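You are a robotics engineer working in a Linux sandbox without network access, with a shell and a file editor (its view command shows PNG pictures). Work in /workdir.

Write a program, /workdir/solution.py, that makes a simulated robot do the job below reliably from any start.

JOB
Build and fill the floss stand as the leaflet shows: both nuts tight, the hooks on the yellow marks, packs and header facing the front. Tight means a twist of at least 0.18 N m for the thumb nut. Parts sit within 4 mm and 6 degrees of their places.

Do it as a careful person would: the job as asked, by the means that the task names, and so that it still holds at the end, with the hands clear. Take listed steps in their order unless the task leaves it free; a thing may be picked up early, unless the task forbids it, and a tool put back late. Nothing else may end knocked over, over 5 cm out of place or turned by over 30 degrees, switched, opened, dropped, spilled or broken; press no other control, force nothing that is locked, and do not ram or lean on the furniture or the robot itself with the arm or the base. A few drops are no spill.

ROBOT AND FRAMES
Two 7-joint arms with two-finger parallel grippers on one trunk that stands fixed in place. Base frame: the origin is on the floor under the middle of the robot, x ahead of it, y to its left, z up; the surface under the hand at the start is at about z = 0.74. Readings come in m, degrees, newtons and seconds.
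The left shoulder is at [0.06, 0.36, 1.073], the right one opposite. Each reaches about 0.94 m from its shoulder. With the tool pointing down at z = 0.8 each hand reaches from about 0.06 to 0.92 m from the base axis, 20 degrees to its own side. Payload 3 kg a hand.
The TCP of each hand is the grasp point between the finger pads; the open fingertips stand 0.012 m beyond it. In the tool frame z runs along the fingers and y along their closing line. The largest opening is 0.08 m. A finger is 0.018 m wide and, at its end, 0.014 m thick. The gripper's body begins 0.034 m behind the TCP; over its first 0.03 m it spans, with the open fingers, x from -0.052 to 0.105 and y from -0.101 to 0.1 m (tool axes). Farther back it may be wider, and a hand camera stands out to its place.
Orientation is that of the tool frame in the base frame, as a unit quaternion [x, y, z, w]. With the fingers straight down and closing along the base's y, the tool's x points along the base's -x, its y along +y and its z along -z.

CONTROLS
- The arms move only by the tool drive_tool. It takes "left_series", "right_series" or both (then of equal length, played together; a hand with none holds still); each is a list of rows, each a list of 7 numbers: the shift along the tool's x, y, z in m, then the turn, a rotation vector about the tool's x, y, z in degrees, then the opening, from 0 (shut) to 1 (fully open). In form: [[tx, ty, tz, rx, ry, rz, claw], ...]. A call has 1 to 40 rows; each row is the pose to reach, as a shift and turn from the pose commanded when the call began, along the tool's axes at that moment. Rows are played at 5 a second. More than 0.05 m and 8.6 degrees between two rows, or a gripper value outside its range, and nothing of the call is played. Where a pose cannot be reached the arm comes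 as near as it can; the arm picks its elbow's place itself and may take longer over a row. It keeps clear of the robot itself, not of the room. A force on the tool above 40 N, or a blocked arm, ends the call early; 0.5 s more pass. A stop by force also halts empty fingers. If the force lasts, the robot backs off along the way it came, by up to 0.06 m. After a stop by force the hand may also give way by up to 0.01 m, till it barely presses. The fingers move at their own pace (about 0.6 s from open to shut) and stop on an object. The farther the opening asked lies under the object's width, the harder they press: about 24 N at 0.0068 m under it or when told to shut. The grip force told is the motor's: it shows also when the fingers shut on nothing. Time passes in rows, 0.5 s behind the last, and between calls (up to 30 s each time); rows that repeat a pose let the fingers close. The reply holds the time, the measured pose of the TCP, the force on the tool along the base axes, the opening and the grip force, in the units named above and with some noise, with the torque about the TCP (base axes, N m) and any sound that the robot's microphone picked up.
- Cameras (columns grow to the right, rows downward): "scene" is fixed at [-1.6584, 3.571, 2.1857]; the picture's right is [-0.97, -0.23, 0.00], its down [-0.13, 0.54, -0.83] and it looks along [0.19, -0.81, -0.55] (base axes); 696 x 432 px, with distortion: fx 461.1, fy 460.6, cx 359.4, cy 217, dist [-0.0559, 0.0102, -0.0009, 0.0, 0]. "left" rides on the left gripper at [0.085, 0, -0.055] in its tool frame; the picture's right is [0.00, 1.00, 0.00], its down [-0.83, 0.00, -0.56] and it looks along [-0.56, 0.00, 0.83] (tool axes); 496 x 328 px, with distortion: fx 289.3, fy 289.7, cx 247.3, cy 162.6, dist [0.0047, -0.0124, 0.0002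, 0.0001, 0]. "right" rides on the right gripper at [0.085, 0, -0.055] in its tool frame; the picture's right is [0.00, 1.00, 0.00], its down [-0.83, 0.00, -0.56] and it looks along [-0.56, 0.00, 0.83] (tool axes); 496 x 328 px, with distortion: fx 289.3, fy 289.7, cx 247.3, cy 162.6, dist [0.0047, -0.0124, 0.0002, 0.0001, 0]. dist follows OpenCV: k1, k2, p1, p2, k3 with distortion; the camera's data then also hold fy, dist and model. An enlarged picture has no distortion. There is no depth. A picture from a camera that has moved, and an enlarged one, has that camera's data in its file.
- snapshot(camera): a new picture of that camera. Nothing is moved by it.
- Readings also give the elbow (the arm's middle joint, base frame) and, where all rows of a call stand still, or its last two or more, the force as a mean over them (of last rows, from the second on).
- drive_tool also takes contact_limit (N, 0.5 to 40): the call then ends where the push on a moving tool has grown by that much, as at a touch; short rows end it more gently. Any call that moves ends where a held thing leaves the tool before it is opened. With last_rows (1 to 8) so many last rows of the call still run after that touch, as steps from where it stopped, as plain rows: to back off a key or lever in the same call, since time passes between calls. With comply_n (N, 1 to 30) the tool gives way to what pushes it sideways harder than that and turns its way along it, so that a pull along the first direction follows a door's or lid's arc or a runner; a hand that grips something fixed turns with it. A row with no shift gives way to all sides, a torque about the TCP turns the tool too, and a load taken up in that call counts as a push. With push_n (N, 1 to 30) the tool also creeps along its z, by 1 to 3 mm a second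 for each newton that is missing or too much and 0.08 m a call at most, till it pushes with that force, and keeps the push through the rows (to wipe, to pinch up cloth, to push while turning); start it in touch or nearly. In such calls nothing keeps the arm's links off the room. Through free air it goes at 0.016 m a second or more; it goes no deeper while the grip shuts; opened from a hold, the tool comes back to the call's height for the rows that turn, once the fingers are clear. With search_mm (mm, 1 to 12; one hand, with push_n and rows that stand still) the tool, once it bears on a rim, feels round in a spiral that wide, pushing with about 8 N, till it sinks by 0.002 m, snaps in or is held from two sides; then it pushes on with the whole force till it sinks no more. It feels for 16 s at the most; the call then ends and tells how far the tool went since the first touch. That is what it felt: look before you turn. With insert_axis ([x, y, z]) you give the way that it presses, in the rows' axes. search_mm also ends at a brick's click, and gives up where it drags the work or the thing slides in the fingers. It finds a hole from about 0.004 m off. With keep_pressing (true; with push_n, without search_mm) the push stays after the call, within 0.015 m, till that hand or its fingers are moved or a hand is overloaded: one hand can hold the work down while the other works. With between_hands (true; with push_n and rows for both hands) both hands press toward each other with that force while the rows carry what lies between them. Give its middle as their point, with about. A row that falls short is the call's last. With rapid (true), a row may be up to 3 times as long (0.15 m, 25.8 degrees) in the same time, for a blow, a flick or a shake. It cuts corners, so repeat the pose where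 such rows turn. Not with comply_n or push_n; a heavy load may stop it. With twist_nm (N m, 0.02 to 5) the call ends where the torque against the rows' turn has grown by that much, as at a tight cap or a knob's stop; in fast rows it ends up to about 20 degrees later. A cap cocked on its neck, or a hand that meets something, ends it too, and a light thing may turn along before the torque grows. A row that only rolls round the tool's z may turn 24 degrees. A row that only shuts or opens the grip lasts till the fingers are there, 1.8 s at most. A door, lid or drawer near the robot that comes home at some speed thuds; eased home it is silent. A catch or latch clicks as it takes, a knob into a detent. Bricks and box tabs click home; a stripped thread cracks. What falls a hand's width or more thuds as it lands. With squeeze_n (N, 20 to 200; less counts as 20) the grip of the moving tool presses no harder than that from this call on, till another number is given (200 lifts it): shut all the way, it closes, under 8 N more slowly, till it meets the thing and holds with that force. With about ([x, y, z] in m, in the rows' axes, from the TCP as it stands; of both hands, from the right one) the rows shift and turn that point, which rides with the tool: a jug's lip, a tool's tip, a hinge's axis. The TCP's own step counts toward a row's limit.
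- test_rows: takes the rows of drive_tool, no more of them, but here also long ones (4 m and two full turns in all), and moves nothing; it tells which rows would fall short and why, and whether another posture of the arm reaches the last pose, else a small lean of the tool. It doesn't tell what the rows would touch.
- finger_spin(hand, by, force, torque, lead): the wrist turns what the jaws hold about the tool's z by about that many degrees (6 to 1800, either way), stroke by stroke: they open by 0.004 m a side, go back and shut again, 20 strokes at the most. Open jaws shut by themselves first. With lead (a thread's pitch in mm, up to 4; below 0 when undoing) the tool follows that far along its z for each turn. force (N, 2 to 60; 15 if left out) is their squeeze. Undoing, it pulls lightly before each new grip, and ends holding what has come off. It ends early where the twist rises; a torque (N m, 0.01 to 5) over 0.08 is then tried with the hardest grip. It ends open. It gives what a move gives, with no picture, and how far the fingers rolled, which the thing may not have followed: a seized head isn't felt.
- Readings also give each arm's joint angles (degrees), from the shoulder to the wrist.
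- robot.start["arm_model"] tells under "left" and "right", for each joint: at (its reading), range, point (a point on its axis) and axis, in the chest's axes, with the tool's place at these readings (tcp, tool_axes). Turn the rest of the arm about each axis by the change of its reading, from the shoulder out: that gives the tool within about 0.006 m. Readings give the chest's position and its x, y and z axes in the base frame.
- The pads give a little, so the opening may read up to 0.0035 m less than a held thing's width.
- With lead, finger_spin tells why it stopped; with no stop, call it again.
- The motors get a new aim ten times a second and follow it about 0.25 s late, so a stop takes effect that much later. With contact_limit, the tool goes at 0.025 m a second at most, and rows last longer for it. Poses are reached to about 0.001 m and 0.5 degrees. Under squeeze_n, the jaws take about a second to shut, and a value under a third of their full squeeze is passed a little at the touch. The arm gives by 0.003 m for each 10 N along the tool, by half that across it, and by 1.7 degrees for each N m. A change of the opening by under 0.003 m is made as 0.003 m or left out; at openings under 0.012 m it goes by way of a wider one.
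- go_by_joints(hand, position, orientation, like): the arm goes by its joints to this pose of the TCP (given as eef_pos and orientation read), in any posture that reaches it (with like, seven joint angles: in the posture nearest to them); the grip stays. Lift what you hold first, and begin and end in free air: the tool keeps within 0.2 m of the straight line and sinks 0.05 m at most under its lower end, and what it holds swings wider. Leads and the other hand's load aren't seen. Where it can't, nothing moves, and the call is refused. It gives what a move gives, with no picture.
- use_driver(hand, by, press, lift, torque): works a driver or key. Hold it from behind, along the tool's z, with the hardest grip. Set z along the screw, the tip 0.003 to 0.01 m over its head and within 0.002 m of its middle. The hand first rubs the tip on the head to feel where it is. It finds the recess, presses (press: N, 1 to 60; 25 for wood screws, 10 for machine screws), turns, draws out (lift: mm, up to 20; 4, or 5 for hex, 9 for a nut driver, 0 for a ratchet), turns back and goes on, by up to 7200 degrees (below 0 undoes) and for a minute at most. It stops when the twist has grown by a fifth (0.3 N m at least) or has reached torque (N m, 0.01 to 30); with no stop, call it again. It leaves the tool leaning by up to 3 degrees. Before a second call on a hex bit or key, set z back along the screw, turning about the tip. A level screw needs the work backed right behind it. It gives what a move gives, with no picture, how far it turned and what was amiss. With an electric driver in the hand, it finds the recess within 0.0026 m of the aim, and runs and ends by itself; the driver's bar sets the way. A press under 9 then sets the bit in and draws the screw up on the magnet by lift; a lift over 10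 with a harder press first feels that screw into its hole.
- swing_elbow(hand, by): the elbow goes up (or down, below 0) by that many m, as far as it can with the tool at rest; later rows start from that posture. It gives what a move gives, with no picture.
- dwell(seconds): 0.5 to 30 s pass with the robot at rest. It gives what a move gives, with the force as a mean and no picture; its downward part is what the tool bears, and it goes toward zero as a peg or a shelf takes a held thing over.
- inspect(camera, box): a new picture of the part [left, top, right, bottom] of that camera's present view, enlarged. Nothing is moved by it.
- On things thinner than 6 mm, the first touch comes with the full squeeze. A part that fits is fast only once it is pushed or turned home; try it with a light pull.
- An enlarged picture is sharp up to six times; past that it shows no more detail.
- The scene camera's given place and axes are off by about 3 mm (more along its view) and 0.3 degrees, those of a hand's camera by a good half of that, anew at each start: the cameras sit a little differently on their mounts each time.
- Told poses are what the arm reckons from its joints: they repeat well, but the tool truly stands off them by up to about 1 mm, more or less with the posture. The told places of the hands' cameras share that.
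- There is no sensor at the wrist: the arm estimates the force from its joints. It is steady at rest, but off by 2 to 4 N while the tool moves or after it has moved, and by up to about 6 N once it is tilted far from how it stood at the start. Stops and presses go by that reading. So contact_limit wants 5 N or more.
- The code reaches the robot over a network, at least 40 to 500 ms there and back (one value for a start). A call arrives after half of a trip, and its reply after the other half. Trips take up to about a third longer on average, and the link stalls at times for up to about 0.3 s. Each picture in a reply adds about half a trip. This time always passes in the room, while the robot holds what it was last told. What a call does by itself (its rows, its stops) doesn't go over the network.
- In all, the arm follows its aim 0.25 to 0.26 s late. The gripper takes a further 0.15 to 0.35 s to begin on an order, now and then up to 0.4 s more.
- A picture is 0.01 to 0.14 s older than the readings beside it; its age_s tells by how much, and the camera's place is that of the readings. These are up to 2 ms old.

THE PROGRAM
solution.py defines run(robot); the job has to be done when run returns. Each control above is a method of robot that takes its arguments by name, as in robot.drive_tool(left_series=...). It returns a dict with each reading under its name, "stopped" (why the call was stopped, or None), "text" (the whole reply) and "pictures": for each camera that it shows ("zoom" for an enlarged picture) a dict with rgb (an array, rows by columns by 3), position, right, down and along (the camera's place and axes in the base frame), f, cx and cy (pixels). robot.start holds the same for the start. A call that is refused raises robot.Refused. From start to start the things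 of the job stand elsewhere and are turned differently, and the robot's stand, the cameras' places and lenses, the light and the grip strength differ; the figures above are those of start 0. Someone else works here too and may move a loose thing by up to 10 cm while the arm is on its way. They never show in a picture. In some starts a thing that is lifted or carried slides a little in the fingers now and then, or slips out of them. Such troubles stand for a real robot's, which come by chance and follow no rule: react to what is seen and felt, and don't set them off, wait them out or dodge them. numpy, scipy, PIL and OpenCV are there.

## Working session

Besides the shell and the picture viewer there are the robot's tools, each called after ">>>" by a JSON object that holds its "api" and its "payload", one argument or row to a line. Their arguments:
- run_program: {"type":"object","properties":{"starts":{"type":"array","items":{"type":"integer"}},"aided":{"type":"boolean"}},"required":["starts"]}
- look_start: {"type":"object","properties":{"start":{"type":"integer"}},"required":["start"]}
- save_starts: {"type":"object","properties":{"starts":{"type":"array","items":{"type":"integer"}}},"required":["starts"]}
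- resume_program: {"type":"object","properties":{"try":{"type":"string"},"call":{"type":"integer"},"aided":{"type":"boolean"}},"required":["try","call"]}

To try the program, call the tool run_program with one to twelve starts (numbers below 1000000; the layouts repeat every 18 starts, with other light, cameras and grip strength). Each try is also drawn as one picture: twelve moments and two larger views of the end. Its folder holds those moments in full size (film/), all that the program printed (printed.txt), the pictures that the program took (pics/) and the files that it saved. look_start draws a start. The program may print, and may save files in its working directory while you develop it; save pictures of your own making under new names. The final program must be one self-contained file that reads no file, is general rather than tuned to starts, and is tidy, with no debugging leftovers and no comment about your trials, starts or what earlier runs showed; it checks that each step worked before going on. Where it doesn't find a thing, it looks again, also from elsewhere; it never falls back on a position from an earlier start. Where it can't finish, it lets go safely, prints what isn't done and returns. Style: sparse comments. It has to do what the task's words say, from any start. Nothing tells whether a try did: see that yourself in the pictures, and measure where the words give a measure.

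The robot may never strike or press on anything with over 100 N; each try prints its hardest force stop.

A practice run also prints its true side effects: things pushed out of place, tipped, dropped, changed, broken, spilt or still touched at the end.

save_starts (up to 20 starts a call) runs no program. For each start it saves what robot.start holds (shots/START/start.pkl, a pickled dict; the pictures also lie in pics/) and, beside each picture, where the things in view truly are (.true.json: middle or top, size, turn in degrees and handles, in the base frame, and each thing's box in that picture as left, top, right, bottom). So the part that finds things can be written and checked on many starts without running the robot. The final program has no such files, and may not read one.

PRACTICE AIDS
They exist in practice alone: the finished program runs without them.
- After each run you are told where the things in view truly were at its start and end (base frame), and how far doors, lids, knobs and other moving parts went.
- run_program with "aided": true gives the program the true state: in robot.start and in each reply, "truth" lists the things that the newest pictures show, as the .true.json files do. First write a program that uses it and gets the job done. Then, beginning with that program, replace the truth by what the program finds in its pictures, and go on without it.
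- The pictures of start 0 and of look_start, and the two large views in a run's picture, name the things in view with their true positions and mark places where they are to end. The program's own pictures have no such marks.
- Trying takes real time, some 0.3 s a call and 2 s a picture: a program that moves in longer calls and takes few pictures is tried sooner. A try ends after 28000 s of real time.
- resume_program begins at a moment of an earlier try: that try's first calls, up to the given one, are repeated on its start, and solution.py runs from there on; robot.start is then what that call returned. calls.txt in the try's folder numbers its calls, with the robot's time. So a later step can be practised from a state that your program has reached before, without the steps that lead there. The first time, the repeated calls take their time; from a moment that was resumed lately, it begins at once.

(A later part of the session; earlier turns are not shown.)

```bash
cd /workdir && ls && wc -l vis.py parts.py arm.py job.py dev.py mock.py mock_patch.py
```

```text
arm.py
body.py
build.sh
bundle.py
dev.py
dims.py
fing.py
job.py
kin.py
lib0.py
m2.py
mock.py
mock_patch.py
mont.py
parts.py
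pics
runs
shots
solution.py
start0
t_find.py
trial.py
v
vis.py
  337 vis.py
  102 parts.py
  229 arm.py
  264 job.py
   64 dev.py
   73 mock.py
   25 mock_patch.py
 1094 total
```

```bash
cd /workdir && cat vis.py parts.py
```

```text
from functools import cached_property
from itertools import product

import cv2
import numpy as np
from scipy.spatial.transform import Rotation

MM = 0.001
BINS = 12
COLOURS = ("dark", "pale", "green", "yellow", "pink", "blue")


def unit(v):
    v = np.asarray(v, float)
    return v / np.maximum(np.linalg.norm(v, axis=-1, keepdims=True), 1e-12)


def pose(p=(0, 0, 0), R=None):
    T = np.eye(4)
    T[:3, 3] = p
    if R is not None:
        T[:3, :3] = R
    return T


def turn(axis, degrees):
    return pose(R=Rotation.from_euler(axis, degrees, degrees=True).as_matrix())


def shift(x=0.0, y=0.0, z=0.0):
    return pose(np.array([x, y, z]) * MM)


def twist(d):
    return pose(d[:3], Rotation.from_rotvec(d[3:]).as_matrix())


def untwist(T):
    return np.r_[T[:3, 3], Rotation.from_matrix(T[:3, :3]).as_rotvec()]


def apply(T, P):
    return np.asarray(P) @ T[:3, :3].T + T[:3, 3]


inv = np.linalg.inv


class Shape:
    """Edges, solids and coloured spots of a rigid part, given in mm."""

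    def __init__(self):
        self.edges, self.solids, self.spots = [], [], []

    def line(self, a, b, radius=0.0):
        self.edges.append(np.r_[a, b, radius] * MM)
        return self

    def loop(self, points):
        for a, b in zip(points, np.roll(points, 1, axis=0)):
            self.line(a, b)
        return self

    def rect(self, x, y, z):
        spans = [np.broadcast_to(s, 2) for s in (x, y, z)]
        first = next(i for i in range(3) if spans[i][0] != spans[i][1])
        return self.loop([[spans[i][a if i == first else b] for i in range(3)]
                          for a, b in ((0, 0), (1, 0), (1, 1), (0, 1))])

    def rod(self, a, b, radius):
        return self.line(a, b, radius).line(a, b, -radius)

    def solid(self, x, y, z):
        limits = np.r_[x[1], y[1], z[1], -x[0], -y[0], -z[0]] * MM
        self.solids.append(np.c_[np.vstack([np.eye(3), -np.eye(3)]), limits])
        return self

    def box(self, x, y, z, foot=True):
        self.solid(x, y, z).rect(x, y, z[1])
        if foot:
            self.rect(x, y, z[0])
        for a in x:
            for b in y:
                self.line((a, b, z[0]), (a, b, z[1]))
        return self

    def drum(self, radius, z, sides=24):
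        ring = np.array([[np.cos(a), np.sin(a), 0] for a in np.arange(sides) * 2 * np.pi / sides])
        walls = np.c_[unit(ring + np.roll(ring, 1, axis=0)), np.full(sides, radius * np.cos(np.pi / sides) * MM)]
        self.solids.append(np.vstack([walls, [0, 0, 1, z[1] * MM], [0, 0, -1, -z[0] * MM]]))
        for height in z:
            self.loop(ring * radius + [0, 0, height])
        return self.rod((0, 0, z[0]), (0, 0, z[1]), radius)

    def paint(self, colour, xs, ys, zs):
        self.spots += [(colour, np.array([x, y, z]) * MM)
                       for x in np.ravel(xs) for y in np.ravel(ys) for z in np.ravel(zs)]
        return self

    def add(self, other, T):
        self.edges += [np.r_[apply(T, e[:3]), apply(T, e[3:6]), e[6]] for e in other.edges]
        for s in other.solids:
            normals = s[:, :3] @ T[:3, :3].T
            self.solids.append(np.c_[normals, s[:, 3] + normals @ T[:3, 3]])
        self.spots += [(colour, apply(T, p)) for colour, p in other.spots]
        return self

    @cached_property
    def dots(self):
        return np.vstack([np.linspace(e[:3], e[3:6], int(np.linalg.norm(e[:3] - e[3:6]) / 0.012) + 2) for e in self.edges])

    @cached_property
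    def ball(self):
        middle = (self.dots.min(0) + self.dots.max(0)) / 2
        return middle, np.linalg.norm(self.dots - middle, axis=1).max()

    def distance(self, Ts, P):
        """For each of the poses, about how far the nearest of the points lies from the solids."""
        P = P @ Ts[:, :3, :3].transpose(0, 2, 1) + Ts[:, None, :3, 3]
        return np.min([(P @ s[:, :3].T - s[:, 3]).max(2).min(1) for s in self.solids], axis=0)

    def hides(self, T, P, eye):
        P, eye = apply(inv(T), P), apply(inv(T), eye)
        hidden = np.zeros(len(P), bool)
        for s in self.solids:
            if (s[:, :3] @ eye < s[:, 3]).all():
                continue
            room = s[:, 3] - 0.12 * MM - P @ s[:, :3].T
            rate = (eye - P) @ s[:, :3].T
            t = room / np.where(np.abs(rate) < 1e-12, 1e-12, rate)
            enter = np.where(rate < -1e-12, t, 0).max(1).clip(0)
            hidden |= enter < np.where(rate >= -1e-12, t, 1).min(1).clip(None, 1)
        return hidden


class View:
    """A picture with its camera's pose (axes: right, down, along)."""

    def __init__(self, picture, T, blockers=()):
        self.T = T
        self.f, self.centre = picture["f"], np.array([picture["cx"], picture["cy"]])
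        self.rgb = picture["rgb"]
        self.size = np.array(self.rgb.shape[1::-1])
        self.image = cv2.GaussianBlur(self.rgb.astype(np.float32), (0, 0), 0.8)
        self.blockers = list(blockers)
        self.maps = {}

    def project(self, P):
        q = (P - self.T[:3, 3]) @ self.T[:3, :3]
        return q[..., :2] / np.maximum(q[..., 2:], 1e-3) * self.f + self.centre

    def sees(self, P, things, margin=3):
        uv = self.project(P)
        seen = ((uv > margin) & (uv < self.size - 1 - margin)).all(-1)
        for shape, T in [*things, *self.blockers]:
            seen[seen] = ~shape.hides(T, P[seen], self.T[:3, 3])
        return seen

    def outline(self, shape, T, others=(), gap=5.0, margin=3):
        """Visible points on the edges, their normals in the picture and their edges' numbers."""
        E = np.array(shape.edges)
        A, B = apply(T, E[:, :3]), apply(T, E[:, 3:6])
        length = np.linalg.norm(self.project(A) - self.project(B), axis=1)
        counts = np.clip(np.round(length / gap), length > 1.5, 150).astype(int)
        edge = np.repeat(np.arange(len(E)), counts)
        t = (np.arange(len(edge)) - np.repeat(np.cumsum(counts) - counts, counts) + 0.5) / counts[edge]
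        along = unit(B - A)[edge]
        P = A[edge] + t[:, None] * (B - A)[edge]
        P += E[edge, 6:] * unit(np.cross(along, P - self.T[:3, 3]))
        seen = self.sees(P, [(shape, T), *others], margin)
        P, along, edge = P[seen], along[seen], edge[seen]
        d = unit(self.project(P + along * 1e-4) - self.project(P))
        return P, np.c_[-d[:, 1], d[:, 0]], edge

    def edge_maps(self, slack):
        """For each direction, how surely an edge lies within slack pixels."""
        if 0 not in self.maps:
            image = cv2.GaussianBlur(self.image, (0, 0), 0.8)
            level = image.mean(2, keepdims=True) + 40
            gx, gy = (cv2.Sobel(image, cv2.CV_32F, *d) / 8 / level for d in ((1, 0), (0, 1)))
            xx, xy, yy = (cv2.GaussianBlur(m.mean(2), (0, 0), 0.7) for m in (gx * gx, gx * gy, gy * gy))
            strength = np.sqrt(np.hypot(xx - yy, 2 * xy))
            floor = 3 * np.median(strength) + 0.003
            angle = 0.5 * np.arctan2(2 * xy, xx - yy)
            sure = strength ** 2 / (strength ** 2 + floor ** 2) * (0.6 + 0.4 * strength / (strength + 4 * floor))
            self.maps[0] = np.array([sure * np.cos(angle - k * np.pi / BINS) ** 12 for k in range(BINS)], np.float32)
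        slack = int(round(slack))
        if slack not in self.maps:
            disc = cv2.getStructuringElement(cv2.MORPH_ELLIPSE, (2 * slack + 1,) * 2)
            self.maps[slack] = np.array([cv2.GaussianBlur(cv2.dilate(cv2.blur(m, (3, 3)), disc), (0, 0), 0.5 * slack)
                                         for m in self.maps[0]])
        return self.maps[slack]

    def colour_maps(self):
        """How well each pixel fits each of COLOURS, after balancing on the grey table."""
        if "colour" not in self.maps:
            pixels = self.image[::4, ::4].reshape(-1, 3)
            grey = np.ptp(pixels, axis=1) < 0.35 * pixels.max(1)
            r, g, b = np.moveaxis(self.image / np.median(pixels[grey], axis=0) + 0.03, 2, 0)
            top = np.maximum(np.maximum(r, g), b)
            tint = 1 - np.minimum(np.minimum(r, g), b) / top
            margins = dict(dark=np.minimum(0.62 - top, 0.4 - tint), pale=np.minimum(top - 0.66, 0.3 - tint),
                           green=1 - np.maximum(r, b) / g - 0.14, yellow=np.minimum(1 - b / g - 0.3, r / g - 0.9),
                           pink=np.minimum(1 - g / r - 0.2, b / g - 0.9), blue=1 - r / b - 0.3)
            self.maps["colour"] = np.array([np.clip(0.5 + margins[c] / 0.16, 0, 1) for c in COLOURS], np.float32)
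        return self.maps["colour"]

    def lookup(self, maps, layers, P):
        uv = np.rint(self.project(P)).astype(int)
        inside = ((uv >= 0) & (uv < self.size)).all(-1)
        uv[~inside] = 0
        return maps[layers, uv[..., 1], uv[..., 0]] * inside

    def match(self, P, normal, edge, reach):
        """Offsets (pixels) from the points to the picture's edges along their normals, and their weights."""
        steps = np.arange(-reach - 2, reach + 2.01, 0.5)
        line = self.project(P)[:, None] + steps[:, None] * normal[:, None]
        side = np.c_[normal[:, 1], -normal[:, 0]][:, None]
        profile = sum(cv2.remap(self.image, (line + k * side).astype(np.float32), None, cv2.INTER_LINEAR,
                                borderMode=cv2.BORDER_REPLICATE) for k in (-1.5, 0, 1.5)) / 3
        slope = profile[:, 2:] - profile[:, :-2]
        index = np.arange(len(P))
        near = [np.clip(index + k, 0, len(P) - 1) for k in (-1, 1)]
        slope = (slope + sum(slope[np.where(edge[n] == edge, n, index)] for n in near)) / 3
        g = np.sqrt((slope ** 2).mean(2))
        steps = steps[2:-2]
        left, mid, right = g[:, :-2], g[:, 1:-1], g[:, 2:]
        floor = 0.008 * (profile.mean((1, 2))[:, None] + 40)
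        merit = (mid >= left) * (mid > right) * np.sqrt(np.maximum(mid / floor - 0.5, 0)) * np.exp(-(steps / reach) ** 2)
        k = merit.argmax(1)
        a, b, c = left[index, k], mid[index, k], right[index, k]
        offset = steps[k] + 0.25 * (a - c) / np.minimum(a - 2 * b + c, -1e-6)
        weight = (merit[index, k] > 0) * b ** 2 / (b ** 2 + (1.5 * floor[:, 0]) ** 2)
        return np.clip(offset, -reach - 2, reach + 2), weight


def direction_bins(normal):
    return np.rint(np.arctan2(normal[:, 1], normal[:, 0]) / np.pi * BINS).astype(int) % BINS


def thinned(count, most):
    return np.unique(np.linspace(0, count - 1, min(count, most)).astype(int))


def jacobian(view, P, normal, frame):
    """Pixels that each point moves along its normal for a small twist of the frame."""
    axes = frame[:3, :3].T
    moves = np.concatenate([np.broadcast_to(axes[:, None], (3, *P.shape)),
                            np.cross(axes[:, None], P - frame[:3, 3])])
    return ((view.project(P + 1e-5 * moves) - view.project(P)) * normal).sum(2).T / 1e-5


def explore(shape, T, views, sigma, frame, others):
    """The twist of the frame that best lays the outline on the pictures' edges, by random search."""
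    sets = []
    for view in views:
        P, normal, _ = view.outline(shape, T, others)
        if len(P) >= 5:
            keep = thinned(len(P), 160)
            P, normal = P[keep], normal[keep]
            spread = np.linalg.norm(jacobian(view, P, normal, frame) * sigma, axis=1).mean()
            sets.append((view, apply(inv(frame), P), direction_bins(normal), spread))
    if not sets:
        return np.zeros(6)
    random = np.random.default_rng(0)
    best, scale = np.zeros((1, 6)), 1.3
    while True:
        tries = np.vstack([best, best[random.integers(len(best), size=1500)] + random.normal(size=(1500, 6)) * scale])
        d = tries * sigma
        R = frame[:3, :3] @ Rotation.from_rotvec(d[:, 3:]).as_matrix()
        origin = apply(frame, d[:, :3])
        score = -0.004 * (tries ** 2).sum(1)
        for view, local, bins, spread in sets:
            P = local @ R.transpose(0, 2, 1) + origin[:, None]
            maps = view.edge_maps(np.clip(0.2 * spread * scale, 1, 8))
            score += view.lookup(maps, bins, P).sum(1) / sum(len(s[1]) for s in sets)
        best = tries[np.argsort(-score)[:40]]
        if scale * max(s[3] for s in sets) < 2:
            return best[0] * sigma
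        scale *= 0.5


def fit(shape, T, views, sigma, frame=None, others=(), wide=True):
    """Pose near T that the pictures show, and the least share of edges found in a picture.

    sigma is the doubt in T: mm along and degrees about the axes of frame (the part's own if None)."""
    frame = T if frame is None else frame
    sigma = np.maximum(sigma, 1e-4) * np.r_[[MM] * 3, [np.pi / 180] * 3]
    d = explore(shape, T, views, sigma, frame, others) if wide else np.zeros(6)
    rest = inv(frame) @ T
    shares = []
    for reach in (4, 3, 2, 2):
        here = frame @ twist(d)
        rows, shares = [], []
        for view in views:
            P, normal, edge = view.outline(shape, here @ rest, others, gap=3.0)
            if len(P) >= 8:
                offset, weight = view.match(P, normal, edge, reach)
                J = jacobian(view, P, normal, pose(here[:3, 3], frame[:3, :3]))
                rows.append(np.c_[J, offset, weight])
                shares.append(np.mean((np.abs(offset) < 1.3) * np.minimum(1.25 * weight, 1)))
        if not rows:
            return T, 0.0
        rows = np.vstack(rows)
        J, offset, weight = rows[:, :6], rows[:, 6], rows[:, 7]
        step = np.zeros(6)
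        for _ in range(6):
            w = weight / (1 + ((J @ step - offset) / (0.35 * reach)) ** 2) ** 2 / 1.5 ** 2
            step = np.linalg.solve(J.T @ (J * w[:, None]) + np.diag(sigma ** -2), J.T @ (w * offset) - d / sigma ** 2)
        d = d + step
    return frame @ twist(d) @ rest, min(shares)


def search(shape, view, height, xs, ys, yaws, count=1):
    """Best upright poses of a shape within ranges of x and y, with their scores."""
    grid = np.array(np.meshgrid(np.arange(*xs, 4 * MM), np.arange(*ys, 4 * MM), [0.0])).reshape(3, -1).T
    middle = grid.mean(0)
    layers = np.array([COLOURS.index(colour) for colour, _ in shape.spots])
    spots = np.array([p for _, p in shape.spots])
    colours, edges = view.colour_maps(), view.edge_maps(2)
    found = []
    for yaw in yaws:
        T = pose(middle + [0, 0, height]) @ turn("z", yaw)
        hits = view.lookup(colours, layers, apply(T, spots) + (grid - middle)[:, None])
        tint = np.exp(np.mean([np.log(hits[:, layers == k].mean(1) + 0.02) for k in set(layers)], axis=0))
        for k in np.argsort(-tint)[:count * 40]:
            found.append((tint[k], pose(grid[k] - middle) @ T))
    scored = []
    for tint, T in sorted(found, key=lambda f: -f[0])[:300]:
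        P, normal, _ = view.outline(shape, T, gap=4.0)
        if len(P) > 5:
            scored.append((tint * view.lookup(edges, direction_bins(normal), P).mean() ** 0.5, T))
    best = []
    for score, T in sorted(scored, key=lambda s: -s[0]):
        if len(best) < count and all(np.linalg.norm(T[:3, 3] - B[:3, 3]) > 25 * MM for _, B in best):
            best.append((score, T))
    return best


# The parts, in mm. In place on the stand, x runs to the back, y to the left and z up.

def both(half, middle=0.0):
    return (middle - half, middle + half)


def base_shape():
    s = Shape().box((-105, 25), both(150), (0, 7.8)).rect((-99, -73.5), both(100.2), 7.8)
    for y in both(125):
        s.box(both(12), both(12, y), (7.8, 48)).rect(both(7.8), both(7.8, y), 48)
    s.paint("green", (-96, -76), np.linspace(-95, 95, 7), 8)
    return s.paint("pale", (-65, -30), np.linspace(-130, 130, 5), 8).paint("pale", -86, (-110, 110), 8)


def post_shape(foot=0):
    s = Shape().box(both(7.5), both(7.5), (foot, 140))
    return s.rod((0, 0, 140), (0, 0, 169.5), 2.93).solid(both(2), both(2), (140, 171))


def bar_shape():
    s = Shape().box(both(8), both(140), (0, 20))
    for y in both(125):
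        s.rect(both(3.6), both(3.6, y), 20)
    for y in (-75, 0, 75):
        s.rect(both(8), y - 12, (0, 20)).rect(both(8), y + 12, (0, 20)).paint("yellow", (-4, 4), (y - 7, y + 7), 20)
    for y in both(37.5):
        s.box((-4.8, -2.9), both(6, y), (20, 38), False).box((2.9, 4.8), both(6, y), (20, 38), False)
    return s.paint("green", (-4, 4), (-135, -112, -95, -55, -20, 20, 55, 95, 112, 135), 20)


def nut_shape(spun=False):
    s = Shape().drum(13.8, (5, 16)) if spun else Shape().drum(14, (5, 16), 12)
    s.drum(7.5, (0, 5)).loop([[3.4 * np.cos(a), 3.4 * np.sin(a), 16] for a in np.arange(8) * np.pi / 4])
    return s.paint("dark", (-7, 0, 7), (-7, 0, 7), 14).paint("pale", (-28, 0, 28), (-24, 24), 10).paint("pale", (-28, 28), 0, 10)


def hook_shape():
    s = Shape().box((-10.5, -7.5), both(12), (2, 25), False).box((-10.5, 10.5), both(12), (0, 2), False)
    for sign in (-1, 1):
        s.solid(sorted((8.5 * sign, 10.5 * sign)), both(12), (-20, 0.5)).rect(10.5 * sign, both(12), (-20, 2))
        for y in both(12):
            s.line((8.5 * sign, y, 0), (8.5 * sign, y, -16))
    s.rod((-14, 0, WIRE_Z), WIRE_BEND, 2).rod(WIRE_BEND, WIRE_TIP, 2)
    return s.line(WIRE_TIP - [0.5, 1.5, 0], WIRE_TIP - [0.5, -1.5, 0])


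def pack_shape(colour):
    s = Shape().solid(both(0.5), both(28), (0, 112)).rect(0, both(28), (0, 112)).rect(0, both(8), (96, 104))
    s.solid((-14.5, 0), both(22), (19, 70))
    return s.paint(colour, 0, (-22, -14, 14, 22), (96, 102, 108)).paint(colour, -13, (-12, 12), (32, 58))


def header_shape():
    s = Shape().box(both(1.25), both(90), (0, 80))
    return s.paint("green", -1, np.linspace(-85, 85, 7), (36, 75))


def holder_shape(x, y, height):
    s = Shape().box(x, both(y), (0, height))
    s.paint("dark", x[0], np.linspace(5 - y, y - 5, 7), height / 2).paint("dark", x[0] + 5, (5 - y, y - 5), height)
    return s.paint("pale", x[0] - 10, np.linspace(-y, y, 5), 0).paint("pale", x[0] + 15, both(y + 14), 0)


def pad_shape(width):
    """The edges of the finger pads that the hand's own camera sees well."""
    s = Shape()
    for sign in (-1, 1):
        y = sign * (width / 2 + np.array([0, 1, 7, 8, 8.37, 9.33]))
        s.line((8.97, y[5], -3.8), (8.97, y[5], 9)).line((-7.5, y[4], -5.48), (8, y[4], -5.48))
        s.line((-8.53, y[1], -5.48), (-8.53, y[2], -5.48)).line((8.97, y[1], -5.48), (8.97, y[2], -5.48))
        s.line((5.89, y[1], 12), (5.89, y[3], 12)).line((-8.53, y[0], -4.3), (-8.53, y[0], 0.5))
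    return s


def hand_shape(width):
    s = Shape().box(both(21), both(101), (-50, -34)).box((-52, 32), both(101), (-105, -50))
    s.box((68, 108), both(16), (-90, -48)).box((20, 80), both(8), (-105, -68)).box(both(55), both(55), (-270, -105))
    for sign in (-1, 1):
        y = sign * (width / 2 + np.array([0, 5, 14, 26]))
        s.box(both(9), sorted(y[[0, 2]]), (-8, 12)).box(both(12), sorted(y[[1, 3]]), (-34, -8))
    return s


WIRE_Z = -12.0
WIRE_BEND, WIRE_TIP = np.array([-74.5, 0, WIRE_Z]), np.array([-86.7, 0, -7.5])
BASE, POST, BAR, HOOK, HEADER = base_shape(), post_shape(), bar_shape(), hook_shape(), header_shape()
NUT, SPUN_NUT = nut_shape(), nut_shape(spun=True)
PACK_COLOURS = ("green", "blue", "pink")  # from left to right, as on the leaflet
PACKS = {colour: pack_shape(colour) for colour in PACK_COLOURS}

POST_BLOCK = holder_shape(both(30), 60, 36).paint("dark", (-20, 20), (-52, 0, 52), 36)
HOOK_HOLDER = holder_shape((-42, 18), 95, 12).box(both(7.5), both(90), (12, 40)).paint("dark", 0, (-84, -31, 31, 84), 38)
PACK_HOLDER = holder_shape(both(30), 117.5, 20)
HEADER_HOLDER = holder_shape(both(25), 102.5, 20)
POST_SEATS = [shift(0, y, 6) for y in (-33, 33)]
HOOK_SEATS = [shift(0, y, 40.6) @ turn("y", -4) for y in (-62, 0, 62)]
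PACK_SEATS = [shift(-4.3, y, 4) @ turn("y", -1) for y in (-80, 0, 80)]
HEADER_SEAT = shift(0, 0, 4)
TABLE_Z = 0.74
FOREARM = Shape().box((-35, 260), both(110), (-58, 70)).box((-58, -35), both(100), both(35)).box((260, 440), both(70), (-60, 110))
```

```bash
cd /workdir && cat arm.py
```

```text
DOWN = pose(R=np.diag([-1.0, 1.0, -1.0]))
MOUNT = shift(85, 0, -55) @ turn("y", -np.degrees(np.arctan2(85, 125))) @ turn("z", 90)
FULL_OPENING = 80
UPPER_ARM, LOWER_ARM, REACH = 0.3266, 0.3928, 0.7175


class Trouble(Exception):
    pass


class Thing:
    def __init__(self, name, shape, T):
        self.name, self.shape, self.T = name, shape, T
        self.contents = []

    def at(self, x=0.0, y=0.0, z=0.0):
        return (self.T @ shift(x, y, z))[:3, 3]

    def move(self, T):
        for thing in self.contents:
            thing.move(T @ inv(self.T) @ thing.T)
        self.T = T


def aim(yaw=0.0, pitch=0.0, roll=0.0):
    """The tool's turn: fingers down, tipped toward the heading yaw by pitch."""
    return turn("ZYX", [yaw, -pitch, roll]) @ DOWN


def heading(T):
    return np.degrees(np.arctan2(T[1, 0], T[0, 0]))


def raised(T, mm):
    return shift(z=mm) @ T


def apart(A, B):
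    """The distance (mm) and the angle (degrees) between two poses."""
    d = untwist(inv(A) @ B)
    return np.array([np.linalg.norm(d[:3]) / MM, np.degrees(np.linalg.norm(d[3:]))])


def camera_pose(picture):
    axes = np.array([picture[k] for k in ("right", "down", "along")]).T
    return pose(picture["position"], Rotation.from_matrix(axes).as_matrix())


def clearance(shape, Ts, obstacles, most=0.05):
    """For each of its poses, about how far the shape is from the obstacles, up to most."""
    Ts = np.asarray(Ts)
    gaps = np.full(len(Ts), most)
    middle, radius = shape.ball
    for other, T in obstacles:
        between = inv(T) @ Ts
        near = other.distance(between, middle[None]) < radius + most
        if near.any():
            found = np.minimum(other.distance(between[near], shape.dots), shape.distance(inv(between[near]), other.dots))
            gaps[near] = np.minimum(gaps[near], found)
    return gaps


class Hand:
    def __init__(self, robot, side, things):
        self.robot, self.side, self.things = robot, side, things
        self.sign = 1 if side == "left" else -1
        self.shoulder = np.array([0.06, 0.36 * self.sign, 1.073])
        self.other = self.held = self.grip = None
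        self.read(robot.start)
        self.opening = self.width
        self.mount = MOUNT
        self.offset = pose((self.T @ MOUNT)[:3, 3] - robot.start["pictures"][side]["position"])

    def read(self, reply):
        self.T = pose(reply[self.side + "_eef_pos"], Rotation.from_quat(reply[self.side + "_orientation"]).as_matrix())
        self.aimed = self.T
        self.width = reply[self.side + "_width"] / MM
        self.force = np.array(reply[self.side + "_ft_force"])
        if self.held:
            self.held.T = self.T @ self.grip
        return reply["stopped"]

    def angles(self, T):
        yaw, pitch, roll = Rotation.from_matrix((T @ DOWN)[:3, :3]).as_euler("ZYX", degrees=True)
        middle = -55 * self.sign
        return np.array([(yaw - middle + 180) % 360 + middle - 180, -pitch, roll])

    def bearing(self, point):
        return np.degrees(np.arctan2(point[1] - self.shoulder[1], point[0] - self.shoulder[0]))

    def wrist(self, T):
        """The way from the shoulder to the wrist."""
        d = T[:3, 3] - 0.207 * T[:3, 2] - self.shoulder
        return d - 0.088 * unit(d - d @ T[:3, 2] * T[:3, 2])

    def stretch(self, T):
        return np.linalg.norm(self.wrist(T))

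    def reaches(self, T):
        roll = (self.angles(T)[0] - self.bearing(self.shoulder + self.wrist(T))) * self.sign
        return self.stretch(T) < REACH - 0.003 and -192 < roll < 102

    def forearm(self, T):
        """The forearm's pose with the elbow up: x from the wrist to the elbow, y along the wrist's hinge."""
        d = self.wrist(T)
        length = min(np.linalg.norm(d), REACH)
        along = (UPPER_ARM ** 2 - LOWER_ARM ** 2 + length ** 2) / 2 / length
        elbow = along * unit(d) + np.sqrt(UPPER_ARM ** 2 - along ** 2) * unit(np.cross(d, np.cross([0, 0, 1], d)))
        x = unit(elbow - d)
        y = unit(np.cross(x, T[:3, 2]))
        y *= np.copysign(1, np.cross(x, y)[2])
        return pose(self.shoulder + d, np.c_[x, y, np.cross(x, y)])

    def body(self):
        return hand_shape(self.width), self.T

    def room(self, poses, width, *skipped):
        """For each pose, how far the arm and its load are from everything else."""
        shape = hand_shape(width)
        if self.held:
            shape.add(self.held.shape, self.grip)
        around = [(t.shape, t.T) for t in self.things if t not in (self.held, *skipped)]
        around += [self.other.body(), (FOREARM, self.other.forearm(self.other.T))]
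        return np.minimum(clearance(shape, poses, around), clearance(FOREARM, list(map(self.forearm, poses)), around))

    def choose(self, poses, gap, *skipped):
        """The first pose in reach that leaves so much room (mm), else the roomiest."""
        poses = [T for T in poses if self.reaches(T)]
        poses = [T for T in poses if apply(T, hand_shape(self.width).dots)[:, 2].min() > TABLE_Z + 1.2 * MM]
        gaps = self.room(poses, self.width, *skipped) if poses else [-1]
        if max(gaps) < 0:
            raise Trouble(f"the {self.side} hand cannot get there")
        return poses[np.argmax(np.minimum(gaps, gap * MM))]

    def glide(self, goals, step):
        poses = [self.aimed]
        for goal in goals:
            a, b = (np.r_[T[:3, 3], self.angles(T)] for T in (poses[-1], goal))
            count = int(np.ceil(max(np.linalg.norm((b - a)[:3]) / step, np.linalg.norm((b - a)[3:]) / 7) - 1e-6))
            poses += [pose(v[:3]) @ aim(*v[3:]) for v in np.linspace(a, b, count + 1)[1:]]
        return poses[1:] or [self.aimed]

    def play(self, poses, **options):
        """Drives through the poses and tells whether a touch ended the move."""
        for first in range(0, len(poses), 24):
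            some = poses[first:first + 24]
            moves = [untwist(inv(self.aimed) @ T) for T in some]
            rows = [np.r_[d[:3], np.degrees(d[3:]), min(self.opening / FULL_OPENING, 1)].tolist() for d in moves]
            stopped = self.read(self.robot.drive_tool(**{self.side + "_series": rows}, **options))
            if stopped and "as much as was asked" in stopped:
                return True
            if stopped or (apart(self.T, some[-1]) > (12, 3)).any():
                raise Trouble(f"the {self.side} hand was held up: {stopped or 'it fell short'}")
            # The joints stick a little, so only part of the miss is taken as an error of the aim.
            self.aimed = some[-1] @ twist(0.4 * untwist(inv(some[-1]) @ self.T))
        return False

    def go(self, *goals, step=0.02, **options):
        return self.play(self.glide(goals, step), **options)

    def feel(self, *goals, force=8, step=0.004):
        return self.go(*goals, step=step, contact_limit=force)

    def settle(self, goal):
        for _ in range(3):
            if (apart(self.T, goal) > (0.45, 0.35)).any():
                self.go(goal, step=0.004)

    def open(self, width):
        if abs(width - self.opening) > 1:
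            self.opening = width
            self.play([self.aimed])

    def route(self, goal, step):
        """A way to the goal that stays in reach and keeps clear of everything."""
        ends = np.array([self.T, goal])
        end_gaps = self.room(ends, self.width)
        ways = []
        for rise, pull in product((0, 0.03, 0.06, 0.1, 0.15, 0.2, 0.26, 0.33), (0, 0.06, 0.15)):
            level = ends[:, 2, 3].min() + rise
            vias = [pose(np.r_[pull * unit(self.shoulder - T[:3, 3])[:2], max(level - T[2, 3], 0)]) @ T for T in ends]
            ways += [[*vias, goal], [vias[0], goal], [vias[1], goal]]
        for way in sorted(ways, key=lambda way: sum(apart(A, B)[0] + apart(A, B)[1] for A, B in zip([self.T, *way], way))):
            poses = np.array(self.glide(way, 0.015))
            if max(map(self.stretch, poses)) <= max(REACH, self.stretch(self.T) + 0.001):
                gone = np.linalg.norm(poses[:, None, :3, 3] - ends[:, :3, 3], axis=2)
                wanted = np.minimum((end_gaps - 0.002 + 0.2 * gone).min(1), 0.025)
                if all((self.room(poses[k::4], self.width) >= wanted[k::4]).all() for k in range(min(4, len(poses)))):
                    return self.glide(way, step)
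        raise Trouble(f"the {self.side} hand has no free way")

    def travel(self, goal):
        if (apart(self.T, goal) > (2, 1)).any():
            self.play(self.route(goal, 0.025 if self.held else 0.04))

    def vantage(self, point, yaw, pitch, distance):
        """The tool's pose that has the point in the middle of its camera's picture."""
        return pose(point) @ aim(yaw, pitch) @ pose(R=MOUNT[:3, :3]) @ pose((0, 0, -distance)) @ inv(MOUNT)

    def face(self, point, yaw, pitch, distance):
        """Brings the camera to look at the point, from about there."""
        self.travel(self.choose([self.vantage(point, yaw + a, pitch + b, distance + c)
                                 for c, b, a in product((0, 0.05, 0.1), (0, -10, 10), (0, -12, 12, -25, 25))], 20))

    def zoom(self, box):
        picture = self.robot.inspect(camera=self.side, box=[int(round(b)) for b in box])["pictures"]["zoom"]
        tool = self.offset @ camera_pose(picture) @ inv(MOUNT)
        return View(picture, tool @ self.mount, [self.body(), self.other.body()])

    def photo(self, point=None, width=None):
        """A picture of a field so many mm wide around the point, or of the whole view."""
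        size = np.array([496, 324])
        if point is None:
            return self.zoom([0, 0, *size])
        q = apply(inv(self.T @ self.mount), point)
        half = size / 2 * np.clip(width * MM / q[2] * 289 / size[0], 1 / 6, 1)
        middle = np.clip(q[:2] / q[2] * 289 + size / 2, half, size - half)
        return self.zoom([*(middle - half), *(middle + half)])

    def calibrate(self):
        """Finds how the camera sits on its mount from the open fingers in its picture."""
        views = [self.zoom(box) for box in ((70, 225, 190, 328), (310, 225, 430, 328))]
        for view in views:
            view.T, view.blockers = MOUNT, []
        T, quality = fit(pad_shape(self.width), np.eye(4), views, (1.3, 1.3, 3, 0.15, 0.15, 0.15), frame=MOUNT)
        if quality > 0.5:
            self.mount = inv(T) @ MOUNT
```

```bash
cd /workdir && cat job.py
```

```text
YAWS = np.arange(-48, 49, 4)
FLAT = (4, 4, 0, 0, 0, 3)
NUT_TORQUE = 0.25
HANGING = shift(z=104) @ turn("y", -6.8) @ shift(z=-104)


class Job:
    def __init__(self, robot):
        self.robot, self.things = robot, []
        self.left, self.right = Hand(robot, "left", self.things), Hand(robot, "right", self.things)
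        self.left.other, self.right.other = self.right, self.left

    def add(self, name, shape, T):
        self.things.append(Thing(name, shape, T))
        return self.things[-1]

    def around(self, *things):
        return [(t.shape, t.T) for t in self.things if t not in things]

    def find(self, name, shape, view, xs, ys, yaws, count=1):
        found = [fit(shape, T, [view], FLAT)[0] for score, T in search(shape, view, TABLE_Z, xs, ys, yaws, count)]
        return [self.add(name, shape, T) for T in found]

    def fill(self, holder, name, shape, seats):
        holder.contents = [self.add(name, shape, holder.T @ seat) for seat in seats]
        return list(holder.contents)

    def survey(self):
        left, right = self.left, self.right
        for hand in (left, right):
            hand.open(80)
            hand.travel(pose((0.555, 0.28 * hand.sign, 1.135)) @ aim())
            hand.calibrate()
        view = left.photo()
        self.block, = self.find("post block", POST_BLOCK, view, (.7, 1.02), (0, .42), YAWS)
        self.rail, = self.find("hook holder", HOOK_HOLDER, view, (.52, .85), (.15, .47), YAWS)
        self.nuts = self.find("nut", NUT, view, (.55, 1.05), (.1, .56), [0], 2)
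        view = right.photo()
        self.rack, = self.find("pack holder", PACK_HOLDER, view, (.52, .86), (-.47, -.17), YAWS)
        self.slot, = self.find("header holder", Shape().add(HEADER_HOLDER, np.eye(4)).add(HEADER, HEADER_SEAT), view, (.66, 1.02), (-.47, -.07), YAWS)
        self.slot.shape = HEADER_HOLDER
        self.posts = self.fill(self.block, "post", POST, POST_SEATS)
        self.hooks = self.fill(self.rail, "hook", HOOK, HOOK_SEATS)
        self.packs = self.fill(self.rack, "pack", PACKS["green"], PACK_SEATS)
        self.header, = self.fill(self.slot, "header", HEADER, [HEADER_SEAT])
        self.park(left)
        right.travel(pose((0.52, -0.03, 1.12)) @ aim(0, -5))
        view = right.photo()
        self.base, = self.find("base", BASE, view, (.66, .87), (-.1, .1), YAWS / 2)
        self.bar, = self.find("bar", BAR, view, (.5, .72), (-.22, .2), YAWS / 2)

    def park(self, hand):
        hand.travel(pose((0.52, 0.4 * hand.sign, 1.08)) @ aim())

    def refine(self, thing, views, sigma, least=0.5, **options):
        T, quality = fit(thing.shape, thing.T, views, sigma, others=self.around(thing), **options)
        if quality < least:
            raise Trouble(f"the {thing.name} is not where it was expected")
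        thing.move(T)

    def locate(self, hand, thing, height, width, yaw=0, pitch=10):
        self.park(hand.other)
        hand.face(thing.at(z=height), heading(thing.T) + yaw, pitch, 0.28)
        view = hand.photo(thing.at(z=height), width)
        self.refine(thing, [view], FLAT)
        return view

    def take(self, hand, part, grasp, point, field, sigma, thickness, lift, lean=np.eye(4)):
        """Closes in on the part under the hand's own camera, grips it and draws it out along its z."""
        hand.travel(part.T @ lean @ grasp @ shift(z=-50))
        self.refine(part, [hand.photo(part.at(*point), field)], sigma, 0.4)
        goal = part.T @ lean @ grasp
        hand.go(goal @ shift(z=-32))
        if hand.feel(goal, step=0.005, force=10):
            raise Trouble(f"the fingers met something at the {part.name}")
        hand.settle(goal)
        hand.open(0)
        if not -2.5 < hand.width - thickness < 1.5:
            raise Trouble(f"the {part.name} was not gripped")
        for thing in self.things:
            thing.contents = [t for t in thing.contents if t is not part]
        hand.held, hand.grip = part, inv(hand.T) @ part.T @ lean
        hand.go(pose((part.T @ lean)[:3, 2] * lift * MM) @ hand.aimed, step=0.008)

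    def observe(self, hand, spots, vantages, field):
        """Measures the held part against its targets with the other hand's camera."""
        eye, part, views = hand.other, hand.held, []
        for vantage in vantages:
            eye.face(np.mean([point for _, point in spots], axis=0), *vantage)
            for target, point in spots:
                view = eye.photo(point, field)
                T, quality = fit(target.shape, target.T, [view], (3, 3, 3, .1, .1, .1), pose(point), self.around(target))
                if quality < 0.5:
                    raise Trouble(f"the {target.name} is not where it was expected")
                view.T = target.T @ inv(T) @ view.T
                views.append(view)
        self.refine(part, views, (3, 2, 3, 1, 2.5, 1), 0.35, frame=hand.T)
        hand.grip = inv(hand.T) @ part.T

    def present(self, hand, hover, spots, vantages, field):
        """Carries the held part to hover and lines it up there."""
        hand.travel(hover @ inv(hand.grip))
        for _ in range(3):
            self.observe(hand, spots, vantages, field)
            miss = apart(hand.held.T, hover)
            hand.settle(hover @ inv(hand.grip))
            if (miss < (6, 2)).all():
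                return
            vantages = vantages[::-1]
        raise Trouble(f"the {hand.held.name} does not hold still")

    def lower(self, hand, goal, force=10, slack=2.0):
        hand.feel(raised(goal, -2.5) @ inv(hand.grip), force=force)
        log("seated", six(inv(goal) @ hand.held.T))
        if hand.held.T[2, 3] > goal[2, 3] + slack * MM:
            raise Trouble(f"the {hand.held.name} did not go home")

    def release(self, hand, opening, goal, back=50):
        part, hand.held = hand.held, None
        hand.aimed = hand.T
        hand.open(opening)
        hand.go(hand.aimed @ shift(z=-back), step=0.012)
        part.T = goal

    def confirm(self, eye, part, goal, point, field, sigma):
        T, quality = fit(part.shape, goal, [eye.photo(apply(goal, np.array(point) * MM), field)], sigma, others=self.around(part))
        log("confirm", six(inv(goal) @ T))
        self.park(eye)

    def set_post(self, post, y):
        hand = self.left
        hand.open(45)
        view = self.locate(hand, self.block, 70, 330, pitch=15)
        self.refine(post, [view], (1, 1, .5, .7, .7, 2))
        self.take(hand, post, shift(z=127) @ aim(0, 40), (0, 0, 120), 200, (1.5, 2, .5, .5, .5, 1), 15, 45)
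        goal = self.base.T @ shift(0, y, 8) @ turn("z", -90)
        self.present(hand, raised(goal, 52), [(self.base, self.base.at(0, y, 58))], [(85, 20, .36), (15, 20, .38)], 140)
        self.lower(hand, goal)
        self.release(hand, 40, goal)
        self.confirm(hand.other, post, goal, (0, 0, 90), 300, (2, 2, 3, 1, 1, 1))

    def set_bar(self):
        hand, bar = self.right, self.bar
        hand.open(45)
        self.locate(hand, bar, 10, 330, 90, -10)
        self.take(hand, bar, shift(z=18) @ aim(90, 8), (0, 20, 10), 200, (2, 2, 0, 0, 0, 1), 16, 45)
        goal = self.base.T @ shift(z=148)
        self.present(hand, raised(goal, 41), [(post, post.at(z=172)) for post in self.posts], [(-60, 38, .38), (-15, 38, .38)], 140)
        self.lower(hand, goal)
        self.release(hand, 40, goal)
        self.confirm(hand.other, bar, goal, (0, 0, 10), 330, (2, 2, 3, 1, 1, 1))

    def take_nut(self, hand, nut, tilts):
        hand.open(50)
        self.park(hand.other)
        ahead = hand.bearing(nut.at())
        grasps = [pose(nut.at(z=17.5)) @ turn("z", ahead + swing) @ turn("y", -tilt) @ aim(yaw * hand.sign) @ shift(z=-tilt / 10)
                  for tilt in tilts for swing in ((0, -15, 15) if tilt else range(0, -180, -20)) for yaw in (0, -180)]
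        T = hand.choose(grasps, 15, nut)
        hand.travel(T @ shift(z=-90))
        grasp = pose(-nut.at()) @ T
        self.refine(nut, [hand.photo(nut.at(z=8), 130)], (5, 5, 0, 0, 0, 10))
        self.take(hand, nut, inv(nut.T) @ pose(nut.at()) @ grasp, (0, 0, 8), 80, (1.5, 1.5, 0, 0, 0, 1), 27.3, 30)

    def ferry(self, nut, taker):
        hand = self.left
        self.take_nut(hand, nut, (0, 12, 24, 30, 34, 38, 42))
        spots = np.array([pose((x, y, TABLE_Z)) for x in np.arange(0.58, 0.86, 0.02) for y in np.arange(-0.44, 0.45, 0.02)])
        spots = spots[clearance(NUT, spots, self.around(nut)) > 45 * MM]
        spots = sorted((T for T in spots if taker.stretch(raised(T, 100) @ aim()) < REACH - 0.02), key=lambda T: apart(T, nut.T)[0])
        yaw = heading(nut.T) - hand.bearing(nut.at())
        T = hand.choose([T @ turn("z", yaw + hand.bearing(T[:3, 3])) @ inv(hand.grip) for T in spots[:60]], 20)
        hand.travel(raised(T, 15))
        hand.feel(raised(T, -1.5), force=6)
        self.release(hand, 50, T @ hand.grip)

    def set_nut(self, hand, nut, post):
        if hand.stretch(pose(nut.at(z=100)) @ aim()) > REACH - 0.006:
            self.ferry(nut, hand)
        self.take_nut(hand, nut, (0,))
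        goal = pose(post.at(z=160)) @ turn("z", heading(nut.T) - hand.angles(hand.T)[0] - 30 * hand.sign)
        self.present(hand, raised(goal, 21), [(post, post.at(z=172))], [(85 * hand.sign, 38, .34), (25 * hand.sign, 38, .38)], 100)
        log("grip", six(hand.grip))
        hand.feel(raised(goal, 2) @ inv(hand.grip), force=5, step=0.002)
        log("on stud", six(inv(goal) @ nut.T))
        hand.held = None
        for _ in range(6):
            stopped = hand.read(self.robot.finger_spin(hand=hand.side, by=1800, force=15, torque=NUT_TORQUE, lead=1.0))
            if stopped:
                break
        hand.opening = hand.width
        hand.go(raised(hand.T, 40))
        nut.T, nut.shape = goal, SPUN_NUT
        self.confirm(hand.other, nut, goal, (0, 0, 8), 100, (2, 2, 3, 0, 0, 0))

    def set_hook(self, hook, y):
        hand = self.left
        hand.open(26)
        view = self.locate(hand, self.rail, 30, 280)
        self.refine(hook, [view], (1, 3, .5, .5, 1, 1.5))
        grasp = inv(hook.T) @ hand.choose([hook.T @ shift(-9, 0, 19) @ aim(-90, pitch) for pitch in (18, 22, 15)], 8, hook, self.rail)
        self.take(hand, hook, grasp, (-30, 0, 0), 160, (2, 2, .3, .3, .7, 1), 3, 35)
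        goal = self.bar.T @ shift(0, y, 20)
        self.present(hand, raised(goal, 32), [(self.bar, self.bar.at(-20, y, 35))], [(75, 30, .36), (15, 30, .38)], 170)
        self.lower(hand, goal, force=6)
        self.release(hand, 20, goal @ turn("y", -3), 40)
        self.confirm(hand.other, hook, hook.T, (-30, 0, 0), 170, (2, 2, 2, 1, 2, 1))

    def set_pack(self, colour, hook):
        hand = self.right
        hand.open(26)
        view = self.locate(hand, self.rack, 55, 330, pitch=25)
        spots = np.array([p for _, p in PACKS[colour].spots])
        pack = max(self.rack.contents, key=lambda p: view.lookup(view.colour_maps(), COLOURS.index(colour), apply(p.T, spots)).mean())
        pack.shape = PACKS[colour]
        self.refine(pack, [view], (1, 2, .5, .5, 1.5, 1.5))
        self.take(hand, pack, shift(0, -19, 113) @ aim(90, 15), (0, 0, 100), 160, (2, 1.5, .3, .3, 1, 1), 1, 30)

        def hung(x, z):
            return hook.T @ shift(x, 0, z) @ pose(R=hook.T[:3, :3].T @ self.bar.T[:3, :3]) @ shift(z=-100) @ HANGING
        self.present(hand, hung(-100, WIRE_TIP[2]), [(hook, hook.at(-70, 0, -10))], [(-75, 30, .34), (-25, 38, .36)], 170)
        goal = hung(-44, WIRE_Z - 2)
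        path = [hung(*WIRE_TIP[::2]), hung(*WIRE_BEND[::2]), hung(-44, WIRE_Z), goal]
        if hand.feel(*(T @ inv(hand.grip) for T in path), force=5):
            raise Trouble("the pack caught on the wire")
        self.release(hand, 14, goal, 25)
        self.confirm(hand.other, pack, goal, (0, 0, 60), 220, (3, 3, 2, 2, 3, 3))

    def set_header(self):
        hand, header = self.right, self.header
        hand.open(40)
        view = self.locate(hand, self.slot, 40, 300, pitch=20)
        self.refine(header, [view], (1, 2, .5, .3, 1.5, 1))
        ways = [(turn("y", -lean), shift(0, y, 76) @ aim(90, pitch))
                for lean in (0, 3, 5, 7, 9, 11, 13) for y in (0, -25, -50) for pitch in (15, 8, 25)]
        T = hand.choose([header.T @ lean @ grasp for lean, grasp in ways], 12, header)
        lean, grasp = min(ways, key=lambda way: apart(header.T @ way[0] @ way[1], T).sum())
        log("lean", six(lean), six(grasp))
        self.take(hand, header, grasp, (0, 0, 70), 200, (2, 1.5, .3, .3, 1, 1), 2.5, 30, lean)
        goal = self.bar.T @ shift(z=23.5)
        self.present(hand, raised(goal, 26), [(self.bar, self.bar.at(0, 0, 45))], [(-70, 30, .36), (-20, 35, .38)], 220)
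        self.lower(hand, goal, force=25)
        self.release(hand, 26, goal, 35)
        self.confirm(hand.other, header, goal, (0, 0, 40), 280, (2, 3, 2, 1, 2, 1))


def run(robot):
    job = Job(robot)
    job.survey()
    for post, y in zip(job.posts, (-125, 125)):
        job.set_post(post, y)
    job.set_bar()
    job.nuts.sort(key=lambda nut: -nut.at()[0])
    job.set_nut(job.left, job.nuts[0], job.posts[1])
    job.set_nut(job.right, job.nuts[1], job.posts[0])
    for hook, y in zip(job.hooks, (-75, 0, 75)):
        job.set_hook(hook, y)
    for colour, hook in zip(PACK_COLOURS, job.hooks[::-1]):
        job.set_pack(colour, hook)
    job.set_header()
    job.park(job.left)
    job.park(job.right)
```

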